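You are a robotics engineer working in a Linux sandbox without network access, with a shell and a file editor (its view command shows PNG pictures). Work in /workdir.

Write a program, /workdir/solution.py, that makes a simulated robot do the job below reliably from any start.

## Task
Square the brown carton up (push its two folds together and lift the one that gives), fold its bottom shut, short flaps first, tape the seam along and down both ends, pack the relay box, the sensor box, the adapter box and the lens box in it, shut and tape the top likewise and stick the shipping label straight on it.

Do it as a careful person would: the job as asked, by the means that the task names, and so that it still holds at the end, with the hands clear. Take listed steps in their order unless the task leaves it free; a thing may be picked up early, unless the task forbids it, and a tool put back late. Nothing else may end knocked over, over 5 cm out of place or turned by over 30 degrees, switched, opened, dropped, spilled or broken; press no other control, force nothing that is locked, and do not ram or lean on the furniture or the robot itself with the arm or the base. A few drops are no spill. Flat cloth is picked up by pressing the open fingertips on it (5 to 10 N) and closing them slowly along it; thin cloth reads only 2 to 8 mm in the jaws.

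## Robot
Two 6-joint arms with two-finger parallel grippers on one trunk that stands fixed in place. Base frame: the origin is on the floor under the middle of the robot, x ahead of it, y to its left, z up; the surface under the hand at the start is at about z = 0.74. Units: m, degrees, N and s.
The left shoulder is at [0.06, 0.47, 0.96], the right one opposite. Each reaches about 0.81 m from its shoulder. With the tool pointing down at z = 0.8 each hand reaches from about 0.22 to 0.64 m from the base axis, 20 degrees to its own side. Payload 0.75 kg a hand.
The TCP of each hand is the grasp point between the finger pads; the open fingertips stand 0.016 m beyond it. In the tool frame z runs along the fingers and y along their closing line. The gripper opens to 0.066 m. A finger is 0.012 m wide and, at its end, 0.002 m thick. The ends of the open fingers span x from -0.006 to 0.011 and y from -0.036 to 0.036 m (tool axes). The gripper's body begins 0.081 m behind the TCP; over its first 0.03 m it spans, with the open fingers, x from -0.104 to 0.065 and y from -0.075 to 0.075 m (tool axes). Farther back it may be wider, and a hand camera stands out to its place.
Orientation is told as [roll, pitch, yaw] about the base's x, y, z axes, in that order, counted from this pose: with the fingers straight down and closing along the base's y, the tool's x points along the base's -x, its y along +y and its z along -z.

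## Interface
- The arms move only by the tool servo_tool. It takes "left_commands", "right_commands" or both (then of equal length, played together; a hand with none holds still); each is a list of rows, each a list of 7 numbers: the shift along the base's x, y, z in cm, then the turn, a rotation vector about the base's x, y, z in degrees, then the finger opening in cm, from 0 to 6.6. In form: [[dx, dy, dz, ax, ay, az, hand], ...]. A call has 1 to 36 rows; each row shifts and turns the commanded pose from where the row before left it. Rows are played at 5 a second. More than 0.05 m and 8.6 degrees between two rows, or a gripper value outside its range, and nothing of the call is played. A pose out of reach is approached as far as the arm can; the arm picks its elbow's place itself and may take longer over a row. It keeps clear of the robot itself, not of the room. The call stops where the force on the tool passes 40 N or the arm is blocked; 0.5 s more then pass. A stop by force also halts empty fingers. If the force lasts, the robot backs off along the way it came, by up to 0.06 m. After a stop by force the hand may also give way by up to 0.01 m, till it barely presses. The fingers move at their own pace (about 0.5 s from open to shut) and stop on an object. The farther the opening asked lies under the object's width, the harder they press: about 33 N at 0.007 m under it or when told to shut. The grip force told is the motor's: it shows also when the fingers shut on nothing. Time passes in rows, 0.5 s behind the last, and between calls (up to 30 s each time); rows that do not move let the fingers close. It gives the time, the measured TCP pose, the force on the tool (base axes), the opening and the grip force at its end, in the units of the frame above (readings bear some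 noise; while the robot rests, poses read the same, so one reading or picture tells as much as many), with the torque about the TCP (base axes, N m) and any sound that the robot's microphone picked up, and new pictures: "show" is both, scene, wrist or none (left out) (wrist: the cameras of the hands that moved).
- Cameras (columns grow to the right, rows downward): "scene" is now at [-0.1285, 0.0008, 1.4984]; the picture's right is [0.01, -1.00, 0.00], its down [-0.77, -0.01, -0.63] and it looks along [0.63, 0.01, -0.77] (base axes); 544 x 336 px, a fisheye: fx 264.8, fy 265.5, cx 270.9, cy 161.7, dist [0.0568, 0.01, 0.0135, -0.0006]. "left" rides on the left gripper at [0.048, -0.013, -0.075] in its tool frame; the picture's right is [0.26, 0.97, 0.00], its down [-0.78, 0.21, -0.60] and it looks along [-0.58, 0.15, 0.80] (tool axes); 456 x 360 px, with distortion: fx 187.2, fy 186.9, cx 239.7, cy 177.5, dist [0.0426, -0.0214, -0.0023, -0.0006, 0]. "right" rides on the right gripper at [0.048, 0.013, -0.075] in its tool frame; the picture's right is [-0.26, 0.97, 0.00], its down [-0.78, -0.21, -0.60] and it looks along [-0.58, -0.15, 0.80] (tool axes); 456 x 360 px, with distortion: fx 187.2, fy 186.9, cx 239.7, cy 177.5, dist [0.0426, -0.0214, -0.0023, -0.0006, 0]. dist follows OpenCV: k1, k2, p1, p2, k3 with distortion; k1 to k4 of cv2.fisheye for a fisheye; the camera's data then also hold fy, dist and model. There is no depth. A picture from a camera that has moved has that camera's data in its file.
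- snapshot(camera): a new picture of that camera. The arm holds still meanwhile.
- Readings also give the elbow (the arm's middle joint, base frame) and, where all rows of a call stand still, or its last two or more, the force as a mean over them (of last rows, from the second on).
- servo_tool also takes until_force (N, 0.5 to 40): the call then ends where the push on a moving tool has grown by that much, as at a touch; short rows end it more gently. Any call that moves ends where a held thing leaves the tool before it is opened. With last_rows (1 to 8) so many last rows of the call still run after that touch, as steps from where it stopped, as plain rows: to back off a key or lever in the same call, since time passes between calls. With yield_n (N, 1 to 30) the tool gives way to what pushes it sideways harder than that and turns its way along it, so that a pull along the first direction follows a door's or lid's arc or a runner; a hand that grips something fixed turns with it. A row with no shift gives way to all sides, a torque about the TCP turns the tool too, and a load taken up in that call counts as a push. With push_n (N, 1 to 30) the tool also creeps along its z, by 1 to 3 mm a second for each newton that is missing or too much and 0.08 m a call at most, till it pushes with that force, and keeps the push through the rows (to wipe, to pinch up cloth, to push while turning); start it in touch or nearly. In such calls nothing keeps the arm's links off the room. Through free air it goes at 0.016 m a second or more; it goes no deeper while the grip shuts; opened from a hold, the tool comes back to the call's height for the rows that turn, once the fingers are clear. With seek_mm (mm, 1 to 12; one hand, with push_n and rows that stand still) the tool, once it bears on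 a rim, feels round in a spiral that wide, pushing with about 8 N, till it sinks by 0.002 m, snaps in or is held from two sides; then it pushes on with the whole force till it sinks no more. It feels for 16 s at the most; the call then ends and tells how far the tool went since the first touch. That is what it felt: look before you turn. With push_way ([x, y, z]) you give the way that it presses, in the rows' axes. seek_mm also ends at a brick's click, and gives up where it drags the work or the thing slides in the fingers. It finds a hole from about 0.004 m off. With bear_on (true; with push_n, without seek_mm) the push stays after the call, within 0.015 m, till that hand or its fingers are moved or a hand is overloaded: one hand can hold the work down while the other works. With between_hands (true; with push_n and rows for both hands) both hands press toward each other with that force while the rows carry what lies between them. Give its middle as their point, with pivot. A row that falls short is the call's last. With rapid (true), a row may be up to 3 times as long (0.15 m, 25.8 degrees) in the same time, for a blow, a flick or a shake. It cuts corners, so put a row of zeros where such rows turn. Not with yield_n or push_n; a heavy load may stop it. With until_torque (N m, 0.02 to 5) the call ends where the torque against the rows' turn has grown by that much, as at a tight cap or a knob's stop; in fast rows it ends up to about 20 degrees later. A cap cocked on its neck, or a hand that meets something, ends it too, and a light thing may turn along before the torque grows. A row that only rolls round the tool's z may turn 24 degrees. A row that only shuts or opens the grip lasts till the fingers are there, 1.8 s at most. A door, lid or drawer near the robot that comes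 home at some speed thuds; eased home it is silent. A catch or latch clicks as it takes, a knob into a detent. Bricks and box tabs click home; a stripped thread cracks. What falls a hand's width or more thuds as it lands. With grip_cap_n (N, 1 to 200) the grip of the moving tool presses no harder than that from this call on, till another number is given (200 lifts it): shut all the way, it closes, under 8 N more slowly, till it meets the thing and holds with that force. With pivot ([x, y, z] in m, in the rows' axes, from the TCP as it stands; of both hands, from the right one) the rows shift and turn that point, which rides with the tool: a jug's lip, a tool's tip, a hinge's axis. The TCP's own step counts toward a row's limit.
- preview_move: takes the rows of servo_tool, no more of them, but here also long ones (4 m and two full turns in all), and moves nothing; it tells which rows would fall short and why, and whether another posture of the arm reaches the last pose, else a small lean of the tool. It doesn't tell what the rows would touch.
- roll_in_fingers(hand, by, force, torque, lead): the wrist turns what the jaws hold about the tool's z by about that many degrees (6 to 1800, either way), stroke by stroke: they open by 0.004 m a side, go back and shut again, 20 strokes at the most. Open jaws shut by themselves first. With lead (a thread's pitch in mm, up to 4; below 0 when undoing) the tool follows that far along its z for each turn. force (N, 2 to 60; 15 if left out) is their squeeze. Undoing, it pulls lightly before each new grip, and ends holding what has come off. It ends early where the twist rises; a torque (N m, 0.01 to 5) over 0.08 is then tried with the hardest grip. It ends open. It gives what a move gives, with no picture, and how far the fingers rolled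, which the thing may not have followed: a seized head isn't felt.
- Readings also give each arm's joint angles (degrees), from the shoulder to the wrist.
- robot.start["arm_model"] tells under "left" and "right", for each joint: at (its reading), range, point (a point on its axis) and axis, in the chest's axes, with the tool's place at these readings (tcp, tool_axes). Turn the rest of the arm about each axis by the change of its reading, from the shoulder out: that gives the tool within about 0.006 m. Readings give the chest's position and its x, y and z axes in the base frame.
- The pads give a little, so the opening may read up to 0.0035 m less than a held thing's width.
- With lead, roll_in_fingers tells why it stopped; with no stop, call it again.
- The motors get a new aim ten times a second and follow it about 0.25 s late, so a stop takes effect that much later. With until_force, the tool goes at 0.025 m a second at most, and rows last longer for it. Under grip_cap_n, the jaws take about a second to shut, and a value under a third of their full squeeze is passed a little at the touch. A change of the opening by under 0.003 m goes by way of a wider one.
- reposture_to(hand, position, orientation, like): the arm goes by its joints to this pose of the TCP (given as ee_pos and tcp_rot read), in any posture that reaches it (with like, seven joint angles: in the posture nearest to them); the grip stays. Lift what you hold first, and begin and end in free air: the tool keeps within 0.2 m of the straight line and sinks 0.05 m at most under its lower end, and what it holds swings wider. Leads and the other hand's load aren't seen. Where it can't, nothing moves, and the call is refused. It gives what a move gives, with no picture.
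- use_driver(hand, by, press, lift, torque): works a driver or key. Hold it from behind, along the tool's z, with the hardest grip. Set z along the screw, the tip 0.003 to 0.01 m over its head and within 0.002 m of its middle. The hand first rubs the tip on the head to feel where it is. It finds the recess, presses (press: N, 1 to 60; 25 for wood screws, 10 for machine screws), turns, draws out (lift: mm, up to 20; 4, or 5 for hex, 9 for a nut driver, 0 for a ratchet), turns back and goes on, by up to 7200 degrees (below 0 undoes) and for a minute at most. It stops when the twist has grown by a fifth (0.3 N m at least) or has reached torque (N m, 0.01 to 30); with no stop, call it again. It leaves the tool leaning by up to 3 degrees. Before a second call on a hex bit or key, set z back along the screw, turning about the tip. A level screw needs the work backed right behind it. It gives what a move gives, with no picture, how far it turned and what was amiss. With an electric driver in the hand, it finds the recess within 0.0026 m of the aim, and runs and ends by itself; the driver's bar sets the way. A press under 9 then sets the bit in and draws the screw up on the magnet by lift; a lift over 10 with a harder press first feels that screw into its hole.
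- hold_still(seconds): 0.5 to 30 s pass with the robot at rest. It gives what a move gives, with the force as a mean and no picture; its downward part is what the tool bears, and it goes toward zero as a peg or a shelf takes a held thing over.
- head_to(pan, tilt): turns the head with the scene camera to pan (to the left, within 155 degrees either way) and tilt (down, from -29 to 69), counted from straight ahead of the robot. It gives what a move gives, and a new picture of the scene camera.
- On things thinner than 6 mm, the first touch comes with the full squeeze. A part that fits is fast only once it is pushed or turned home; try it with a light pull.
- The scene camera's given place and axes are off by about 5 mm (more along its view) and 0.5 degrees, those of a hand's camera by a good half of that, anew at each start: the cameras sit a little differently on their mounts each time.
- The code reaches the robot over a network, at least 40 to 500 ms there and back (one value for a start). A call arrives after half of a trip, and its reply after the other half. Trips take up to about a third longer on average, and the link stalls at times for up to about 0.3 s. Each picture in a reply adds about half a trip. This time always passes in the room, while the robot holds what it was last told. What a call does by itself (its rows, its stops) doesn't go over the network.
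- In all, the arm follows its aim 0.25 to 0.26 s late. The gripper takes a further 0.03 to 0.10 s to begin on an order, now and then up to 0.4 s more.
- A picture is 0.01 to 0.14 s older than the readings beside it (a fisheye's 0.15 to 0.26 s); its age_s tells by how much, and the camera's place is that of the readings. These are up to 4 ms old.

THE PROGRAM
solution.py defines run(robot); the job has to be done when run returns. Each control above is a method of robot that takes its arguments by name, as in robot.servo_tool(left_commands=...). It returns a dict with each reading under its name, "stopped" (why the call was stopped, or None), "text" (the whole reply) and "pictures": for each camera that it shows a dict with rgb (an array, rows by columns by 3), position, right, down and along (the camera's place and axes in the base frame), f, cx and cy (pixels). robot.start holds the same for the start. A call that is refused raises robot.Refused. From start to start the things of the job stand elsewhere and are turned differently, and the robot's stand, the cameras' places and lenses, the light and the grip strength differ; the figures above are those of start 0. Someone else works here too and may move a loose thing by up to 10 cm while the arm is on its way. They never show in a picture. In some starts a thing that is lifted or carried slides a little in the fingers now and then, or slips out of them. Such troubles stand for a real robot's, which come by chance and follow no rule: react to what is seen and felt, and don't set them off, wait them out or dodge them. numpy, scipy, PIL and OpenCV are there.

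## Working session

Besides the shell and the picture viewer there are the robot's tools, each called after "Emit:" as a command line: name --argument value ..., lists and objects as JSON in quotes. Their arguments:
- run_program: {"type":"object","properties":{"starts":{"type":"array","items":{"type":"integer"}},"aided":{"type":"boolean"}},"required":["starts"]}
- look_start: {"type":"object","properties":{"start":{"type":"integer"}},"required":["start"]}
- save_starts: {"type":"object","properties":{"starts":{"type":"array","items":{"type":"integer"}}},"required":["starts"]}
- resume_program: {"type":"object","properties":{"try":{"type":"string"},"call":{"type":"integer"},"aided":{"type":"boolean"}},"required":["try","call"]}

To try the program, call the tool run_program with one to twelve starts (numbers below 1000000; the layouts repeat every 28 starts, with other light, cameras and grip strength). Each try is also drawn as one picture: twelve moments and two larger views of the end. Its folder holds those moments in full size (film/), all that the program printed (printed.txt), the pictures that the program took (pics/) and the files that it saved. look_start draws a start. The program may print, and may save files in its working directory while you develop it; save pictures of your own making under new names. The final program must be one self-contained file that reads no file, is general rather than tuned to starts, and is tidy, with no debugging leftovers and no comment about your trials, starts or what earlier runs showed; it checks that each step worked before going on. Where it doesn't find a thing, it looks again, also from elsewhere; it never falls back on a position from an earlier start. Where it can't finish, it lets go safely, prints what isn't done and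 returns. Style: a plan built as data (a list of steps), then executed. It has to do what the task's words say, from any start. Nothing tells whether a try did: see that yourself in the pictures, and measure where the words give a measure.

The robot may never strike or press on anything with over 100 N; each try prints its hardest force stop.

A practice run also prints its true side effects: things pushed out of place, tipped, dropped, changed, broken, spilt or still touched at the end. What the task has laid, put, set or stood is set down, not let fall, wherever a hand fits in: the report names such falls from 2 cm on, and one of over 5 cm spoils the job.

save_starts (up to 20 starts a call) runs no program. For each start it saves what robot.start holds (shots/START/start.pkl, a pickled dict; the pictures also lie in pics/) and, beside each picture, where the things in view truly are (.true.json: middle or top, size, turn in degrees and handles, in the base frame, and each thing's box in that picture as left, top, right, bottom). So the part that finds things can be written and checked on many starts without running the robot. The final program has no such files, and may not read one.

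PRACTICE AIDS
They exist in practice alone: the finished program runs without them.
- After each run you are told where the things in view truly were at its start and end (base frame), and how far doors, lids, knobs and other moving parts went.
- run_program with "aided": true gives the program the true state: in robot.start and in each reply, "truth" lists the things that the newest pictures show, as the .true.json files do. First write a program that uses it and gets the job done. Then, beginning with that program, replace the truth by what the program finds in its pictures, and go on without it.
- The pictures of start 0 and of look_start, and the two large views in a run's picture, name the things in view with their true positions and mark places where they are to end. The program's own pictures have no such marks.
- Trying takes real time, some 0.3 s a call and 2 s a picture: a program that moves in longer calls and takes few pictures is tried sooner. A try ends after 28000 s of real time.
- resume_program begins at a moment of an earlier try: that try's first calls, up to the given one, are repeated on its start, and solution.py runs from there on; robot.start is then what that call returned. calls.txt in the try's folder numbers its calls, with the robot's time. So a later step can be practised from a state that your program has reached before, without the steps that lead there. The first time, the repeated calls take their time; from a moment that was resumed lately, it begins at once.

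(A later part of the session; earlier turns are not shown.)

```bash
cd /workdir; cat dev/make.sh dev/harness.py dev/r1.py dev/dry.py
```

```text
cd /workdir
if [ "$1" = final ]; then cat src/*.py | grep -v '#D$' > solution.py; else cat src/*.py dev/harness.py "$@" > solution.py; fi
python3 -m py_compile solution.py

import json,pickle,time
np.set_printoptions(precision=4,suppress=True,linewidth=220)
_log=[];_said=set();REC=[]
def note(*a,once=0):
    n=REC[0].n if REC else 0
    if once:
        if (a[:2],n) in _said: return
        _said.add((a[:2],n))
    if not _log: _log.append(open('log.txt','w'))
    print(f'#{n}',*a,file=_log[0],flush=True)
def show(T): return '(%.1f %.1f %.1f y%.1f)'%(*(T[:3,3]*1000),yaw_of(T))
STD=('stops so far','taken','clock','left_','right_','chest','head pan','left joints','right joints','truth')
class Rec:
    def __init__(s,robot):
        s._r=robot;s.Refused=robot.Refused;s._f=open('rec.pkl','wb');s.start=robot.start;s.n=0;s.truth={};s.clock=0;REC.append(s)
        pickle.dump(dict(s.start),s._f)
    def __getattr__(s,name):
        def call(**kw):
            r=dict(getattr(s._r,name)(**kw));s.n+=1;s.clock=r.get('clock',s.clock)
            if name=='snapshot': s.truth={t['name'].replace('brown carton','c').strip():t for t in r.get('truth',[])}
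            x=[l[:150] for l in r['text'].split('\n') if l and not l.startswith(STD)]
            if x: note('  !',x)
            pickle.dump((name,kw,r),s._f);s._f.flush();return r
        return call
def run(robot):
    t=time.time();rig=Rig(Rec(robot));calibrate(rig);note(REC[0].truth.get('c'),REC[0].clock,time.time()-t,time.strftime('%X'))
"""dry run of solution.py with a perfect robot; pictures come from the start"""
import os,sys,pickle,numpy as np
os.makedirs('/tmp/dry',exist_ok=True);os.chdir('/tmp/dry')
G={};exec(compile(open('/workdir/solution.py').read(),'/workdir/solution.py','exec'),G);globals().update(G)
RIG=[];_i=Rig.__init__
def init(s,r): RIG.append(s);_i(s,r)
Rig.__init__=init
class Fake:
    Refused=KeyError
    def __init__(s): s.start=pickle.load(open('/workdir/shots/%s/start.pkl'%(sys.argv[1:] or [22])[0],'rb'));s.t=0
    def __getattr__(s,name):
        def call(**kw):
            s.t+=.8+.2*len(kw.get('left_commands') or kw.get('right_commands') or [])+kw.get('seconds',0)
            r=dict(stopped=None,text='',pictures=s.start['pictures'],clock=s.t)
            for h,A in RIG[0].arms.items():
                q=A.aim-A.offset;T=A.fk(q)@pose(-TIP)
                r[h+'_ee_pos']=T[:3,3];r[h+'_tcp_rot']=Rotation.from_matrix(T[:3,:3]@DOWN).as_euler('xyz',degrees=True);r[h+'_joint angles']=np.insert(q,2,0);r[h+'_finger_gap']=A.grip
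            return r
        return call
try: G['run'](Fake())
finally: print(open('log.txt').read())
```

```bash
cd /workdir && cat dev/m.py dev/p1.py dev/p2.py dev/p3.py dev/p4.py
```

```text
def run(robot):
    robot=Rec(robot)
    b=Bot(robot)
    square(b,robot)
    C=stand(b)
    F=top_frame(b)
    short_flaps(b,F)
    long_flaps(b,F)
    G=gun_pose(b)
    take_gun(b,G)
    F=top_frame(b)
    ready_gun(b,F)
    seal(b,F)
    put_gun(b,G)
    F=top_frame(b)
    b.go(dict(right=shifted(b.goal['right'],Z*.12)))
    flip(b,F)
    spread(b,up_frame(b))
    pack(b,'relay');pack(b,'sensor');stage(b,'lens',(.34,.215));stage(b,'adapter',(.47,.215));pack(b,'adapter');pack(b,'lens')
    F=up_frame(b);F[2,3]=.8425
    short_flaps(b,F,135)
    long_flaps(b,F,-26)
    G=gun_pose(b)
    take_gun(b,G)
    F=any_frame(b,.8425,10,(.37,-.02,9))
    ready_gun(b,F)
    seal(b,F)
    put_gun(b,G)
    F=any_frame(b,.8425,10,(.38,-.05,9))
    look_ends(b,F)
    push_left(b,F,.13)
    take_label(b)
    F=any_frame(b,.8425,10,(.36,.08,9))
    stick_label(b,F@pose([-.03,-.02,.004],rot(Z,90)),12,22)
def side(h,a,u,v):
    s=SIDE[h];out=v*s
    R=axes(-Z*np.cos(np.radians(a))-out*np.sin(np.radians(a)),x=out)
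    return lambda p:pose(p+R@np.array([.0085,0,0]),R)
def frame(b):
    T=b.tr(names=[]); c=np.array(T['c inside']['top']); a=np.radians(T['c inside']['yaw']+90)
    u=np.array([np.cos(a),np.sin(a),0]);v=np.array([-u[1],u[0],0]);c=c+u*.045;c[2]=.74
    return c,u,v
def square(b,robot):
    b.up(robot.head_to(pan=0,tilt=50))
    b.repo('left',side('left',17,X,Y)(np.array([.4,.16,.88])));b.repo('right',side('right',17,X,Y)(np.array([.38,-.24,.88])))
    aL,aR,hL,hR=20,20,.002,.0087
    c,u,v=frame(b)
    L=c+v*.105+Z*hL;Q=c-v*.255+Z*hR;fl=side('left',aL,u,v);fr=side('right',aR,u,v)
    b.go(dict(left=fl(L+v*.01+Z*.06),right=fr(Q-v*.008+Z*.06),gl=.035,gr=.035),dict(left=fl(L+v*.01),right=fr(Q-v*.008),step=.015),dict(left=fl(L+v*.004),right=fr(Q-v*.004),n=2))
    r=b.go(dict(left=fl(L-v*.014),right=fr(Q+v*.014),step=.004),dict(right=fr(Q+v*.018+Z*.012),step=.004),dict(right=fr(Q+v*.02+Z*.025),step=.004))
    b.rep('right');b.tr(names=['c left wall'])
    def arc(th,slide,pre,rad,aL,aR):
        t=np.radians(th);B=c-v*(.105+slide)+Z*.0035
        return dict(left=side('left',aL,u,v)(L-v*(pre+slide)+Z*.001),right=side('right',aR,u,v)(B+rad*(-v*np.cos(t)+Z*np.sin(t))),step=.008)
    b.go(arc(18,0,.01,.14,20,20),arc(28,0,.006,.144,20,20),arc(40,.02,.004,.147,25,20),arc(50,.04,.004,.148,30,18))
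    b.rep('left');b.rep('right');b.tr(names=['c left wall','c inside'])
    b.go(arc(60,.06,.004,.149,35,15),arc(70,.08,.004,.149,40,12),arc(80,.08,.004,.148,45,10))
    b.rep('left');b.rep('right');b.tr(names=['c left wall','c inside'])
    b.go(arc(83,.08,.004,.14,45,10))
    b.rep('right')
    b.go(dict(left=shifted(b.goal['left'],v*.06+Z*.06)),dict(left=shifted(b.goal['left'],v*.12+Z*.2)))
    b.rep('right');b.tr(names=['c left wall','c inside'])
    def drag(*ths,rad=.142):
        b.go(*[dict(right=arc(t,.08,0,rad,0,10)['right'],step=.008) for t in ths])
        b.rep('right');b.tr(names=['c left wall','c inside'])
    drag(90,100);drag(110,120)
    drag(130,134)
    b.up(robot.hold_still(seconds=10))
    b.go(*[dict(right=arc(t,.08,0,.146,0,10)['right'],step=.015) for t in (130,120,110,100,90)],dict(right=arc(90,.08,0,.19,0,10)['right']))
def squeeze_pose(h,C,e3,phi0,tilt,gap):
    """C carton pose (x long, pointing left; z to the top flaps)"""
    s=SIDE[h];n=C[:3,0]*s;l=C[:3,:3]@rot(X,phi0)@Z
    z=rot(l,tilt*s)@(-n);R=axes(z,y=l*s)
    edge=R[:,0]*.006*np.sign(R[:,0]@n)*min(1,abs(tilt)/5)
    return pose(at(C,[s*(.1085+gap),0,e3])+edge,R)
def lowest(C):
    P=at(C,[[a*.1085,b*.0785,c] for a in(-1,1) for b in(-1,1) for c in(-.1255,.1255)]);return P[:,2].min()
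def turn_over(b,C0,deg,goal,e3,phi0,tilts,gl=.045,yaw=0):
    def Cat(s,lift):
        R=rot(Z,yaw*s)@rot(C0[:3,0],deg*s)@C0[:3,:3];C=pose(C0[:3,3]*(1-s)+s*np.r_[goal,0],R);C[2,3]+=.74+lift-lowest(C);return C
    def W(s,lift,gap,**k):
        C=Cat(s,lift);t=np.interp(s,[0,1],tilts)
        f=C[:3,0]*(8 if gap<0 else 0);gap=max(gap,-.001)
        return dict(left=squeeze_pose('left',C,e3,phi0,t,gap),right=squeeze_pose('right',C,e3,phi0,t,gap),fl=-f,fr=f,**k)
    w=W(0,0,.02)
    b.repo('left',shifted(w['left'],Z*.1),like=[33,31,110,95,47,-134]);b.repo('right',shifted(w['right'],Z*.1),like=[22,27,119,90,53,-140])
    b.go(dict(**w,gl=gl,gr=0),W(0,0,.003,step=.01),W(0,0,-.008,n=4))
    b.rep('left');b.rep('right');b.tr(names=['c left wall','c'])
    b.go(W(0,.015,-.008,step=.01),*[W(s,.015,-.008) for s in np.linspace(0,1,int(abs(deg)/10)+1)[1:]])
    b.rep('left');b.rep('right');b.tr(names=['c left wall','c'])
    b.go(W(1,-.001,-.008,step=.005),W(1,-.001,.004,n=3),W(1,.01,.03))
    b.rep('left');b.rep('right');b.tr()
    return Cat(1,0)
def stand(b):
    T=b.tr(names=['c left wall','c']);c=np.array(T['c']['centre']);a=T['c']['yaw']+90
    C0=pose([c[0],c[1],.8185],rot(Z,a)@np.column_stack([Y,Z,X]))
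    return turn_over(b,C0,90,(.36,-.05),-.015,0,(30,0),yaw=10-a)
def top_frame(b,z=.916):
    T=b.tr(names=[]);c=np.array(T['c inside']['top']);a=(T['c inside']['yaw']+180)%180-90
    if DRY and not b.r._old and b.n>30: c,a=((.36,-.05),10) if z>.9 else ((.366,-.015),9)
    print('frame',c,a)
    return pose([c[0],c[1],z],rot(Z,a))
def short_flaps(b,F,deg=150,hold=6):
    """F: top frame, x away from the robot, y along the seam to the left, z=0 at the long hinges"""
    def W(al,off=.0055,rho=.036,lean=15,dz=0,**k):
        a=np.radians(al);w={}
        for h in HANDS:
            s=SIDE[h];d=np.array([0,-s*np.sin(a),np.cos(a)]);n=np.array([0,s*np.cos(a),np.sin(a)])
            w[h]=F@pose(np.array([0,s*.105,-.0035+dz])+rho*d+off*n,rot(X,-s*lean)@DOWN)
        return dict(**w,**k)
    w=W(0,.03,lean=25,dz=.06)
    b.go(dict(left=shifted(b.goal['left'],Y*.03+Z*.1*(deg>140)),right=shifted(b.goal['right'],-Y*.03+Z*.1*(deg>140)),gl=0,gr=0))
    b.repo('left',w['left'],like=[35,10,90,0,80,-55]);b.repo('right',w['right'],like=[35,10,90,0,80,-55])
    b.go(W(0,.03,lean=25),W(0,.008,lean=25,step=.01),*[W(a,lean=np.interp(a,[0,90,deg],[25,15,3])) for a in np.linspace(0,90,10)[1:]])
    b.go(*[W(a,lean=np.interp(a,[0,90,deg],[25,15,3]),off=.004) for a in np.linspace(90,deg,7)[1:]])
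    b.rep('left');b.rep('right');b.tr()
    b.up(b.r.hold_still(seconds=hold));b.tr();b.go(W(deg-20,lean=8),W(105),W(90),W(90,.04),W(90,.1,rho=-.03))
    b.tr()
LEFT_HOLD=rot(X,-42)@rot(Z,-90)@DOWN
def long_flaps(b,F,a0=0):
    def pinch(al,y=.087,**k):
        R=rot(Y,-al);return dict(left=F@pose(np.array([.075,y,0])+R@[.00175,0,.052],R@axes(-Y,x=Z)),**k)
    H=lambda z,x=-.008:F@pose([x,0,z],DOWN)
    b.repo('left',pinch(a0,.16)['left'],like=[30,40,110,110,70,30])
    b.go(dict(right=H(.1),gr=.066,gl=.05),pinch(a0,right=H(.03)),dict(right=H(-.018),step=.01),dict(gl=0,n=4))
    b.rep('left');b.tr()
    b.go(pinch(a0,fl=-Z*4,n=2),*[pinch(a,fl=-Z*4) for a in np.linspace(a0,66,11)[1:]])
    b.rep('left');b.tr()
    RH=rot(X,35)@rot(Z,90)@DOWN
    def W(al,off=None,dz=0,tilt=27,**k):
        a=np.radians(al);rho=.06-.013*al/90;R=rot(Y,-tilt)@RH
        if off is None: off=.008-.003*al/90
        d=np.array([np.sin(a),0,np.cos(a)]);n=np.array([-np.cos(a),0,np.sin(a)])
        return dict(right=F@pose(np.array([-.075,.035,dz])+rho*d+off*n+rot(Y,-tilt)@X*.031,R),**k)
    b.go(dict(right=H(.0),step=.01),dict(right=H(.05,-.018)),dict(right=H(.1,-.018),gr=.06),W(a0,.02,dz=.05,tilt=27+a0*.7),W(a0,.02,tilt=27+a0*.7),W(a0,tilt=27+a0*.7,step=.01),*[W(a,tilt=np.interp(a,[-30,0,50,90],[6,27,35,28])) for a in np.linspace(a0,90,12)[1:]])
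    b.rep('left');b.rep('right');b.tr()
    b.go(dict(gl=.012,n=2),pinch(66,.14,step=.015),W(90,tilt=0,fr=-Z*6))
    b.rep('right');T=b.tr()
    if not DRY and min(t['now'] for n,t in T.items() if n.endswith('bottom flap' if a0==0 else 'top flap'))<60: raise Trouble('jam')
    L=lambda z,**k:dict(left=F@pose([0,.085,z],LEFT_HOLD),**k)
    b.go(dict(left=shifted(b.goal['left'],Z*.04),gl=.066),L(.05),L(.012),L(.006,fl=-Z*8,n=3))
    b.go(dict(right=shifted(b.goal['right'],Z*.08-F[:3,1]*.06)))
    b.rep('left');b.tr()
def gun_pose(b):
    t=b.tr(names=['gun'])['red tape gun'];R=rot(Z,t['yaw'])
    return pose(np.array(t['centre'])+R@[.1415,-.0495,0],R)
def gun_true(b,tag=''):
    t=b.tr(names=['c inside','c left wall','c front bottom','c back bottom']).get('red tape gun')
    if t is None: print('no gun');return
    T=inv(b.R.now);print(tag,'gun c',(at(T,t['centre'])*1000).round(1),'h',(at(T,t['handles'][0])*1000).round(1),'tilt',t['tilt'],'yaw',t['yaw'],t['centre'],'gap',round(b.R.gap*1000,1))
def grip(gam,gx=-.181,gz=-.016): return pose([gx,.031,gz],rot(Y,-gam)@rot(Z,180)@DOWN)
def take_gun(b,G):
    H=G@grip(5)
    b.repo('right',shifted(H,Z*.08),like=[20,27,113,0,40,-160])
    b.go(dict(right=shifted(H,Z*.06),gr=.045),dict(right=H,step=.02),dict(gr=0,n=4));b.rep('right');gun_true(b)
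    nose=at(G,[.012,0,-.029])
    b.go(*[dict(right=turned(G,nose,G[:3,1],a)@grip(5+a),fr=Z*2) for a in np.linspace(0,52,8)[1:]]);gun_true(b)
    b.go(dict(right=shifted(b.goal['right'],Z*.1),fr=Z*4.5));gun_true(b)
def held(b):
    """tool pose in the gun frame, from truth"""
    t=b.tr(names=[],quiet=True)['red tape gun'];T=inv(b.R.now)
    if DRY: K=grip(52)
    else:
        c,h=at(T,t['centre']),at(T,t['handles'][0]);d=unit(c-h);z=unit(np.cross(d,-Y));x=rot(z,-11.06)@d
        R=np.column_stack([x,np.cross(z,x),z]);K=inv(pose(c+R@[.1415,-.0495,0],R))
    print('held gamma',np.degrees(np.arctan2(K[0,2],K[0,0]*-1*-1)).round(1),'twist',np.degrees(np.arcsin(K[0,1])).round(1),(K[:3,3]*1000).round(1))
    b.R.contact=inv(K)[:3,3];b.R.middle=at(inv(K),[-.11,.04,0]);b.R.weight=2.8
    return K
def gun_at(s,h,phi):
    f=np.radians(phi);x=-(Z*np.cos(f)-Y*np.sin(f));y=-Y*np.cos(f)-Z*np.sin(f)
    return pose([0,s,h],np.column_stack([x,y,np.cross(x,y)]))
def roller_true(b,F,tag=''):
    T=b.tr(names=['c inside','c front bottom','c back bottom','c front top','c back top']);t=T.get('red tape gun')
    if t is None or DRY: return np.zeros(3)
    c,h=at(inv(F),t['centre']),at(inv(F),t['handles'][0]);d=unit(c-h);z=unit(-X+d*d[0]);x=rot(z,-11.06)@d;y=np.cross(z,x)
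    p=c+x*.1415-y*.0495-Z*.0035;e=at(inv(F)@b.R.now,b.R.contact)-Z*.0035
    print(tag,'roller true',(p*1000).round(1),'phi',np.degrees(np.arctan2(x[1],-x[2])).round(1),'model',(e*1000).round(1),'gap',round(b.R.gap*1000,1));return p-e
def put_gun(b,G):
    K=held(b);nose=at(G,[.012,0,-.029]);P=lambda a,z=0:shifted(turned(G,nose,G[:3,1],a)@grip(5+a,K[0,3],K[2,3]),Z*z)
    b.swing('right',P(47,.1),like=[22,10,110,0,60,-160])
    b.go(dict(right=P(47,.02)),dict(right=P(47,0),step=.006));gun_true(b);b.R.weight=1.5
    b.go(*[dict(right=P(a)) for a in np.linspace(47,0,8)[1:]]);gun_true(b);b.R.weight=0;b.R.contact=np.zeros(3)
    b.go(dict(gr=.045,n=3),dict(right=P(0,.08)));gun_true(b)
```

```bash
cd /workdir && cat dev/p5.py dev/p6.py dev/p7.py; cat dev/x.py
```

```text
def heard(r,w): return any(l.startswith('heard') and w in l for l in r['text'].split('\n'))
def ready_gun(b,F):
    b.swing('right',F@gun_at(-.19,.0,40)@grip(52),like=[10,-10,120,50,50,-20],f=Z*3)
def strip(b,F):
    K=held(b)
    def W(s,h,phi,fy=0,fz=0,**k): return dict(right=F@gun_at(s,h+.0035,phi)@K,fr=-Z*fz+F[:3,1]*fy,**k)
    def look(tag): roller_true(b,F,tag)
    hold=b.goal['left']
    L=lambda f,fy=0:dict(left=hold,fl=-Z*f-F[:3,1]*fy)
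    b.go(W(-.17,-.02,55),W(-.145,-.031,PHI));K=held(b);b.snap('right')
    r=b.go(W(-.135,-.031,PHI,**L(14)),W(-.1205,-.031,PHI,step=.007));look('wall')
    got=heard(r,'rip')
    for f in(7,9,11):
        r=b.go(W(-.1205,-.031,PHI,f,n=3,**L(14,f*.3)));look('press %d'%f)
        if got or heard(r,'rip'): break
    b.go(W(-.1205,-.031,PHI,f+1,n=2),W(-.1205,-.003,PHI,f+1,step=.005));look('up')
    b.go(W(-.1205,.02,PHI-8,f-2,step=.005),W(-.115,.028,PHI-15,0,n=2));look('up2')
    b.go(W(-.108,.026,3,n=3,**L(10)),W(-.102,.013,0,n=3),W(-.102,.012,0,0,5.5,n=3));look('down')
    b.go(W(-.03,.012,0,0,5.5,step=.012,**L(10)));look('mid')
    b.go(W(.0,.012,2,0,5.5,step=.012),dict(left=shifted(b.goal['left'],Z*.03+F[:3,1]*.02),fr=-Z*5.5),dict(left=F@pose([-.03,.27,.02],axes([.1,-.6,-.8],y=X))))
    b.go(W(.095,.012,16,0,5,step=.015),W(.11,.012,20,0,1,step=.008),W(.145,.012,20,step=.01));look('beyond')
    for k in((.15,-.015,18),(.149,-.026,17),(.147,-.03,20)):
        r=b.go(W(*k,step=.006));look('cut')
        if heard(r,'snap'): break
    b.go(W(.165,.0,18),W(.16,.05,25),W(-.16,.06,20))
PHI=65
def spin(b,F,half,goal):
    """F: top frame whose y points left; half: outer half sizes along F's x and y; turns it by +90 deg"""
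    yaw=np.degrees(np.arctan2(F[1,0],F[0,0]));K=held(b)
    def W(k,gap,h=-.03,**kw):
        T=pose(F[:3,3]*(1-k)+k*np.r_[goal[:2],F[2,3]],rot(Z,yaw+(goal[2]+90-yaw)*k))
        lean=np.interp(k,[0,1],[35,10]);out=np.interp(k,[0,1],[8,25])
        R=rot(X,-lean)@rot(Y,out)@axes(-Z,x=X)
        left=T@pose(np.array([half[0]+gap,half[1]-.028,h])+R@[.0085,0,0],R)
        Rg=rot(Z,-90+np.interp(k,[0,1],[38,12]))@gun_at(0,0,10)[:3,:3]
        right=T@pose(np.array([-half[0]-.012-gap,-half[1]+.028,h])-Rg@[0,0,-.029],Rg)@K
        return dict(left=left,right=right,**kw)
    b.go(W(0,.02,.05,gl=0));b.rep('left');b.rep('right')
    b.go(W(0,.02),W(0,.003,step=.008),*[W(k,.0) for k in np.linspace(0,1,19)[1:]]);b.rep('left');b.rep('right');b.tr(names=['c inside'])
    b.go(W(1,.02,step=.01),W(1,.02,.05))
def any_frame(b,z,near,dry):
    T=b.tr(names=['c inside']);c=np.array(T['c inside']['top']);a=(T['c inside']['yaw']+90-near+45)%90-45+near
    if DRY and not b.r._old: c,a=dry[:2],dry[2]
    print('frame',c,a)
    return pose([c[0],c[1],z],rot(Z,a))
def seal(b,F):
    z=F[2,3];goal=(.38,-.05,12)
    strip(b,F)
    spin(b,any_frame(b,z,12,goal),(.0785,.1085),goal)
    spin(b,any_frame(b,z,12,goal),(.1085,.0785),goal)
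    F=any_frame(b,z,12,goal)
    L=lambda z,**k:dict(left=F@pose([0,.075,z],LEFT_HOLD),**k)
    b.go(L(.06,gl=.066,right=F@gun_at(-.17,.05,25)@held(b)),L(.012),L(.006,fl=-Z*8,n=3))
    strip(b,F)
def look_ends(b,F):
    R={h:axes([0,-.55*SIDE[h],-.83],y=X*SIDE[h]) for h in HANDS}
    def P(s,z,f=0,**k): return dict(**{h:F@pose([0,s*SIDE[h],z],R[h]) for h in HANDS},fl=-F[:3,1]*f,fr=F[:3,1]*f,**k)
    b.go(dict(right=shifted(b.goal['right'],Z*.12)))
    b.swing('right',P(.17,.03)['right'],like=[40,10,110,0,30,-50])
    b.go(P(.17,.0,gl=.066,gr=.066));b.snap('left');b.snap('right')
def flip(b,F,goal=(.36,-.02),yaw=6):
    C0=F@pose([0,0,-.0505],np.column_stack([Y,X,-Z]));a0=np.degrees(np.arctan2(F[1,0],F[0,0]))
    def Cat(s,lift):
        R=rot(Z,(yaw-a0)*s)@rot(C0[:3,0],SG*180*s)@C0[:3,:3];C=pose(C0[:3,3]*(1-s)+s*np.r_[goal,0],R)
        C[2,3]+=.74+lift-at(C,[[a*.1085,c*.0785,d] for a in(-1,1) for c in(-1,1) for d in(-.054,.1255)])[:,2].min();return C
    def W(s,lift,gap,**k):
        C=Cat(s,lift);t=TL*np.interp(s,[0,1],(42,-42))
        f=C[:3,0]*(8 if gap<0 else 0);gap=max(gap,-.001)
        return dict(left=squeeze_pose('left',C,.028,PH,t,gap),right=squeeze_pose('right',C,.028,PH,t,gap),fl=-f,fr=f,**k)
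    w=W(0,0,.025)
    b.repo('left',shifted(w['left'],Z*.1),like=LK[0]);b.repo('right',shifted(w['right'],Z*.1),like=LK[1])
    b.go(dict(**w,gl=.045,gr=0),W(0,0,.003,step=.01),W(0,0,-.008,n=4))
    b.rep('left');b.rep('right');b.tr(names=['c inside'])
    b.go(W(0,.03,-.008,step=.015),*[W(s,.03+.1*s,-.008) for s in np.linspace(0,.5,10)[1:]])
    b.go(*[W(s,.03+.1*(1-s),-.008) for s in np.linspace(.5,1,10)[1:]]);b.rep('left');b.rep('right');b.tr(names=['c','c inside'])
    b.go(W(1,.008,-.008,step=.015),W(1,-.001,-.008,step=.005),W(1,-.001,.004,n=3),W(1,.01,.035),W(1,.16,.05))
    b.rep('left');b.rep('right');b.tr()
SG,PH,TL=1,-90,1
LK=[33,31,110,95,47,-134],[22,27,119,90,53,-140]
def spread(b,F):
    def L(al,off=-.0055,dz=0,**k):
        a=np.radians(al);w={}
        for h in HANDS:
            s=-SIDE[h];d=np.array([-s*np.sin(a),0,np.cos(a)]);n=np.array([s*np.cos(a),0,np.sin(a)])
            w[h]=F@pose(np.array([s*.075,0,dz])+.052*d+off*n,axes([0,s*.55,-.83],x=s*Y))
        return dict(**w,**k)
    w=L(0,-.025,.08)
    b.repo('left',shifted(w['left'],Y*.1),like=[35,10,90,0,80,135]);b.repo('right',shifted(w['right'],-Y*.1),like=[35,10,90,0,80,95])
    b.go(L(0,-.025,.08,gl=0,gr=0),L(0,-.025),L(0,step=.008),*[L(a) for a in np.linspace(0,-75,9)[1:]]);b.rep('left');b.rep('right');b.tr()
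    b.go(L(-50),L(-25,-.015),L(-20,-.03),L(-20,-.03,.07))
    b.go(dict(left=shifted(b.goal['left'],Y*.15),right=shifted(b.goal['right'],-Y*.2-X*.1)));b.tr()

def up_frame(b,dry=(.36,-.02,6)):
    T=b.tr(names=['c']);c=None
    if DRY: return pose([*dry[:2],.848],rot(Z,dry[2]))
    for p,q in(('c','c back wall'),('c left wall','c right wall'),('c left top flap','c right top flap')):
        if p in T and q in T: c=(np.array(T[p]['centre'])+T[q]['centre'])/2;break
    a=(T['c']['yaw']+180)%180-90
    if c is None: c=np.array(T['c']['centre'])+rot(Z,a)@X*.07675*np.sign(.38-T['c']['centre'][0])
    print('frame',c,a)
    return pose([c[0],c[1],.848],rot(Z,a))
SIZE={'relay':(.1,.056,.03),'sensor':(.095,.05,.032),'adapter':(.075,.054,.034),'lens':(.06,.048,.045)}
SLOT={'relay':(-1,-.04),'sensor':(1,-.044),'adapter':(1,.052),'lens':(-1,.054)}
def box_pose(b,n):
    t=b.tr(names=[n])[n+' box'];return pose([*t['centre'][:2],.74],rot(Z,t['yaw']))
SH=np.array([.06,.47,.96])
def stretch(T): return np.linalg.norm(at(T,[0,0,-.216])-SH)
def within(T,lim=.59):
    ax=np.cross(Z,SH-T[:3,3])
    for a in range(0,60,2):
        U=turned(T,T[:3,3],ax,a)
        if stretch(U)<lim: break
    return U
def posture(A,T):
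    return min((A.ik(T,np.array([30,20,90,0,70,r],float),100) for r in(-120,0,120)),key=lambda r:(r[1]>.001 or abs(r[0][5])>168,abs(r[0][5]-A.aim[5])))
def pick(b,T,w):
    U=within(shifted(T,Z*.2));b.swing('left',U,like=posture(b.L,U)[0])
    b.go(dict(left=within(shifted(T,Z*.045),.603),gl=.066),dict(left=T,step=.015),dict(gl=w-.012,n=4));b.rep('left','pick')
    b.go(dict(left=within(shifted(T,Z*.05),.603)),dict(left=U))
def stage(b,n,S):
    l,w,h=SIZE[n];B=box_pose(b,n);o=[]
    for f in(0,180):
        for p in(0,10,20,30,40,48):
            for r in(-16,-8,0,8,16):
                for m in(-14,-7,0,7,14):
                    T=B@pose([0,0,h-.016],rot(Z,f+m)@rot(X,r)@rot(Y,-p)@DOWN);o.append((max(stretch(T),.585)*3000+p*.2+abs(r)+abs(m),f,p,r,m,T))
    _,f,p,r,m,T=min(o,key=lambda v:v[0]);print('stage',n,f,p,r,m,stretch(T))
    pick(b,T,w);P=pose([*S,.74+h-.016],rot(Z,0)@rot(Y,-p)@DOWN)
    U=shifted(P,Z*.15);b.swing('left',U,like=posture(b.L,U)[0])
    b.go(dict(left=shifted(P,Z*.015)),dict(left=P,step=.005),dict(gl=.066,n=3),dict(left=U));b.tr(names=[n])
    if DRY: STAGED[n]=pose([*S,.74])
STAGED={}
def pack(b,n):
    l,w,h=SIZE[n];A=b.L;row,y=SLOT[n]
    g=pose([.006*(y>0),0,h-.014],rot(Y,9)@DOWN)
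    B=STAGED[n] if n in STAGED else box_pose(b,n)
    F=up_frame(b)
    P=F@turned(pose([row*(.01+w/2),y,-.101],rot(Z,-90*np.sign(y))),np.array([row*.01,0,-.101]),Y,-row*TILT)@g
    qP=posture(A,P)[0]
    def cost(T):
        q,e=posture(A,T);return (e>.001 or abs(q[5])>168 or stretch(T)>.595,abs(q[5]-qP[5]))
    pick(b,min((B@pose(R=rot(Z,f))@g for f in(0,180)),key=cost),w)
    U=within(shifted(P,Z*.19-F[:3,0]*row*.012));M=within(shifted(P,Z*.1-F[:3,0]*row*.008),.6);N=shifted(P,Z*.035-F[:3,0]*row*.002)
    b.swing('left',U,like=qP)
    b.go(dict(left=M),dict(left=N),dict(left=shifted(P,Z*.001),step=.008));b.rep('left','set');b.tr(names=[n,'c'])
    b.go(dict(gl=w+.006,n=3),dict(left=N,step=.015),dict(left=M),dict(left=U));b.tr(names=['box','c'])
TILT=13
def label_pose(b):
    t=b.tr(names=['label'])['shipping label'];return pose(t['centre'],rot(Z,t['yaw']+90))
def pinch_pose(Lb,d,pitch,yaw=0,dz=0): return Lb@pose([-.057+d,0,dz],rot(Y,pitch)@rot(Z,YAW)@axes(X,x=-Y))
def take_label(b):
    Lb=label_pose(b)
    b.repo('right',pinch_pose(Lb,-.06,25,0,.09),like=[40,40,96,28,-44,-101])
    b.go(dict(right=pinch_pose(Lb,-.02,15),gr=.03),dict(right=pinch_pose(Lb,.012,15,0,-.002),step=.01),dict(gr=0,n=4));b.rep('right');b.tr(names=['label'])
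    b.go(dict(right=pinch_pose(Lb,.010,10,0,.02),step=.005),dict(right=pinch_pose(Lb,0,10,0,.1),step=.015));b.rep('right');b.tr(names=['label'])
YAW=20
def push_left(b,F,by):
    R=rot(X,50)@rot(Z,90)@DOWN
    P=lambda y,z:dict(right=F@pose([0,y,z],R))
    b.go(dict(left=shifted(b.goal['left'],Y*.12+Z*.1)))
    b.go(dict(**P(-.14,.0),gr=.066),P(-.125,-.05),P(-.11,-.05,),dict(**P(-.11+by,-.05),step=.015),P(-.15+by,-.03),P(-.17+by,.08))
def stick_label(b,P,p0,p1):
    """P: where the label is to lie, x from the pinched end to the free one"""
    def W(h,pitch,**k): return dict(right=pinch_pose(P,.114-np.sqrt(.102**2-h*h*.9),pitch,0,h),**k)
    def L(x,z,f=0,**k): return dict(left=P@pose([x,0,z],axes([-.5,0,-.86],x=Z)),fl=-Z*f,**k)
    def look(tag): b.tr(names=['shipping','c inside']);b.snap('left')
    b.go(dict(right=shifted(W(.06,p0)['right'],Z*.04)));b.rep('right')
    b.repo('left',L(.09,.07)['left'],like=seeds(b.L,L(.09,.07)['left']))
    b.go(W(.07,p0,gl=.04));look('above')
    b.go(W(.045,p0,step=.008));look('touch')
    b.go(W(.025,(p0+p1)/2,step=.005),W(.006,p1,step=.005));b.rep('right');look('down')
    b.go(L(.04,.02),L(.04,.002,step=.008),L(.04,0,8,n=3));look('far')
    b.go(L(.0,0,8,step=.01),L(-.012,0,10,n=3));look('middle')
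    b.go(dict(right=shifted(b.goal['right'],Z*.003),gr=.008,n=3,fl=-Z*10,left=b.goal['left']));look('open')
    b.go(dict(right=shifted(b.goal['right'],-P[:3,0]*.03),step=.005,fl=-Z*10,left=b.goal['left']));b.rep('right');look('out')
    b.go(dict(right=shifted(b.goal['right'],-P[:3,0]*.05+Z*.02)),L(-.048,0,8,step=.01));look('near')
    b.go(L(-.03,.02),L(.06,.08));look('end')

import json,pickle
np.set_printoptions(precision=4,suppress=True,linewidth=200)
_print=print
_log=[]
def print(*a):
    if not _log: _log.append(open('log.txt','w'))
    _print(*a,file=_log[0],flush=True)
STD=('stops so far','taken','clock','left_','right_','chest','head pan','left joints','right joints','truth')
BOT=[]
DRY=globals().get('DRY',False)
class Bot:
    def __init__(s,robot):
        BOT.append(s)
        s.r=robot;s.st=dict(robot.start);s.n=0;s.said=set()
        if 'arm_model' not in s.st: s.st['arm_model']=MODEL
        s.a={h:Arm(h,s.st) for h in HANDS};s.L=s.a['left'];s.R=s.a['right']
        for h,A in s.a.items():
            A.offset=np.array(OFFS[h]);A.read(s.st);A.aim=A.q.copy()
        s.goal={h:s.a[h].now.copy() for h in HANDS}
    def up(s,r):
        s.n+=1;s.st.update(r)
        for h in HANDS: s.a[h].read(s.st)
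        x=[l[:170] for l in r['text'].split('\n') if l and not l.startswith(STD)]
        if x: print('  !',s.n,x)
        return r
    def go(s,*way,step=.03,ang=5.5,**kw):
        """each way point: dict(left=T,right=T,gl=,gr=,n=,step=)"""
        rows={h:[] for h in HANDS};used=set()
        for way_i,w in enumerate(way):
            n=w.get('n',1)
            f0={h:s.a[h].push for h in HANDS}
            for h in HANDS:
                if h in w or 'g'+h[0] in w: used.add(h)
                if h in w:
                    d,a=apart(s.goal[h],w[h]);n=max(n,int(np.ceil(max(d/w.get('step',step),a/ang))))
            for h in HANDS:
                A=s.a[h];g=w.get('g'+h[0],A.grip)
                for k in range(1,n+1):
                    if h in w:
                        q,e=A.ik(between(s.goal[h],w[h],k/n),A.aim)
                        if (e>.002 or np.abs(q-A.aim).max()>25) and (h,s.n) not in s.said: s.said.add((h,s.n));print('  IK',h,'call',s.n+1,'way',way_i,round(e,4),np.round(q))
                        A.push=f0[h]+(np.array(w.get('f'+h[0],[0,0,0.]))-f0[h])*k/n
                        rows[h].append(A.row(q,g))
                    else: A.grip=g;rows[h].append([0.]*6+[min(6.6,g*100)])
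                if h in w: s.goal[h]=w[h]
        for i in range(0,len(rows['left']),36):
            r=s.up(s.r.servo_tool(**{h+'_commands':rows[h][i:i+36] for h in used},**kw))
            if r['stopped']:
                for h in used:
                    A=s.a[h];A.command=A.reading.copy();A.aim=A.q.copy();A.slip*=0;A.push=np.zeros(3);s.goal[h]=A.now.copy()
                break
        return r
    def repo(s,h,T,like=None,g=None):
        A=s.a[h];q,e=A.ik(T,A.aim if like is None else np.array(like,float),100)
        if e>.002: print('  IK repo',h,e,np.round(q))
        A.slip=np.clip((q-A.aim)/.06,-1,1);A.aim=q;C=A.fk(A.lead(q));A.command=C;s.goal[h]=T;C=C@pose(-TIP)
        return s.up(s.r.reposture_to(hand=h,position=list(map(float,C[:3,3])),orientation=list(map(float,Rotation.from_matrix(C[:3,:3]@DOWN).as_euler('xyz',degrees=True))),like=list(map(float,np.insert(q,2,0)))))
    def swing(s,h,T,like=None,f=(0,0,0),rate=5):
        A=s.a[h];q,e=A.ik(T,A.aim if like is None else np.array(like,float),100);q0=A.aim.copy()
        if e>.002: print('  IK swing',h,e,np.round(q))
        n=int(np.ceil(np.abs(q-q0).max()/rate/2))+1
        while max(max(d/.035,a/6.5) for d,a in[apart(A.fk(q0+(q-q0)*k/n),A.fk(q0+(q-q0)*(k+1)/n)) for k in range(n)])>1: n+=1
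        A.push=np.array(f,float);rows=[A.row(q0+(q-q0)*k/n,A.grip) for k in range(1,n+1)];s.goal[h]=T
        for i in range(0,n,36): r=s.up(s.r.servo_tool(**{h+'_commands':rows[i:i+36]}))
        return r
    def snap(s,c):
        return s.up(s.r.snapshot(camera=c))['pictures'][c]
    def rep(s,h,tag=''):
        A=s.a[h];T=A.now;G=s.goal[h]
        f=lambda v,n=0:','.join(f'{x:.{n}f}' for x in v)
        print(f"{tag} #{s.n} {h[0]} {f(T[:3,3]*1000)} d {f((T-G)[:3,3]*1000,1)} r {f(rotvec(T[:3,:3]@G[:3,:3].T),1)} F {f(A.force)} gap {A.gap*1000:.1f} q {f(A.q)} dq {f(A.aim-A.q,1)}")
    def tr(s,cam='scene',names=None,quiet=False):
        s.snap(cam); T={t['name'].replace('brown carton','c').strip():t for t in s.st.get('truth',[])}
        if DRY:
            for t in json.load(open('/workdir/shots/22/pics/000_scene.true.json'))['things']: T.setdefault(t['name'].replace('brown carton','c').strip(),t)
        out=[]
        for n,t in sorted(T.items()):
            if names is None and (not n.startswith('c') or n=='c inside'): continue
            if names is not None and not any(k==n or (len(k)>1 and k in n) for k in names): continue
            if 'now' in t: out.append(f"{''.join(w[0] for w in n.split()[1:3])}{'F' if 'flap' in n else ''}:{t['now']:.0f}")
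            else: out.append(f"{n}:{t.get('centre',t.get('top'))} y{t['yaw']:.0f} t{t.get('tilt')}")
        if not quiet: print(f'   T#{s.n}',' '.join(out))
        return T
    def state(s): return dict(n=s.n,goal=s.goal,arm={h:{k:getattr(A,k) for k in('slip','aim','command','grip')} for h,A in s.a.items()},model=s.st['arm_model'])
CAMP={'left':np.array([.048,-.013,-.075])-TIP,'right':np.array([.048,.013,-.075])-TIP}
def campose(h,eye,look,up,roll=0):
    R=axes(np.array(look,float)-eye,x=-np.array(up,float))@rot(Z,roll)
    return pose(np.array(eye)-R@CAMP[h],R)
def dn(p,roll=0,pitch=0,yaw=0): return pose(p,rot(Z,yaw)@rot(Y,pitch)@rot(X,roll)@DOWN)
OFFS={'left':[.05,0.1,-.24,.1,.4,.1],'right':[.16,0,.26,-1.73,.18,-2.04]}
class Rec:
    """records all replies; with src, plays those of an earlier try back up to a call"""
    def __init__(s,robot,src=None,upto=0):
        s._r=robot;s.Refused=robot.Refused;s._old=[];s._f=open('rec.pkl','wb');s.start=robot.start
        if src:
            f=open(f'/workdir/runs/{src}/rec.pkl','rb');s.start=pickle.load(f);s._old=[pickle.load(f) for _ in range(upto)]
        pickle.dump(dict(s.start),s._f)
    def __getattr__(s,name):
        def call(**kw):
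            if s._old:
                n,k,r=s._old.pop(0)
                if n!=name or str(k)[:60]!=str(kw)[:60]: print('REPLAY DIFFERS',n,name)
                if not s._old: print('------- live from here')
            else: r=dict(getattr(s._r,name)(**kw))
            pickle.dump((name,kw,r),s._f);s._f.flush();return r
        return call
def seeds(A,T,near=None):
    near=A.aim if near is None else np.array(near,float)
    o=[A.ik(T,np.array([near[0],20,100,a,b,c],float),60) for a,b in((0,60),(90,60),(-90,60)) for c in(-110,0,110)]
    return min(o,key=lambda r:(r[1]>.001,r[1] if r[1]>.001 else np.abs(r[0]-near).sum()))[0]
```

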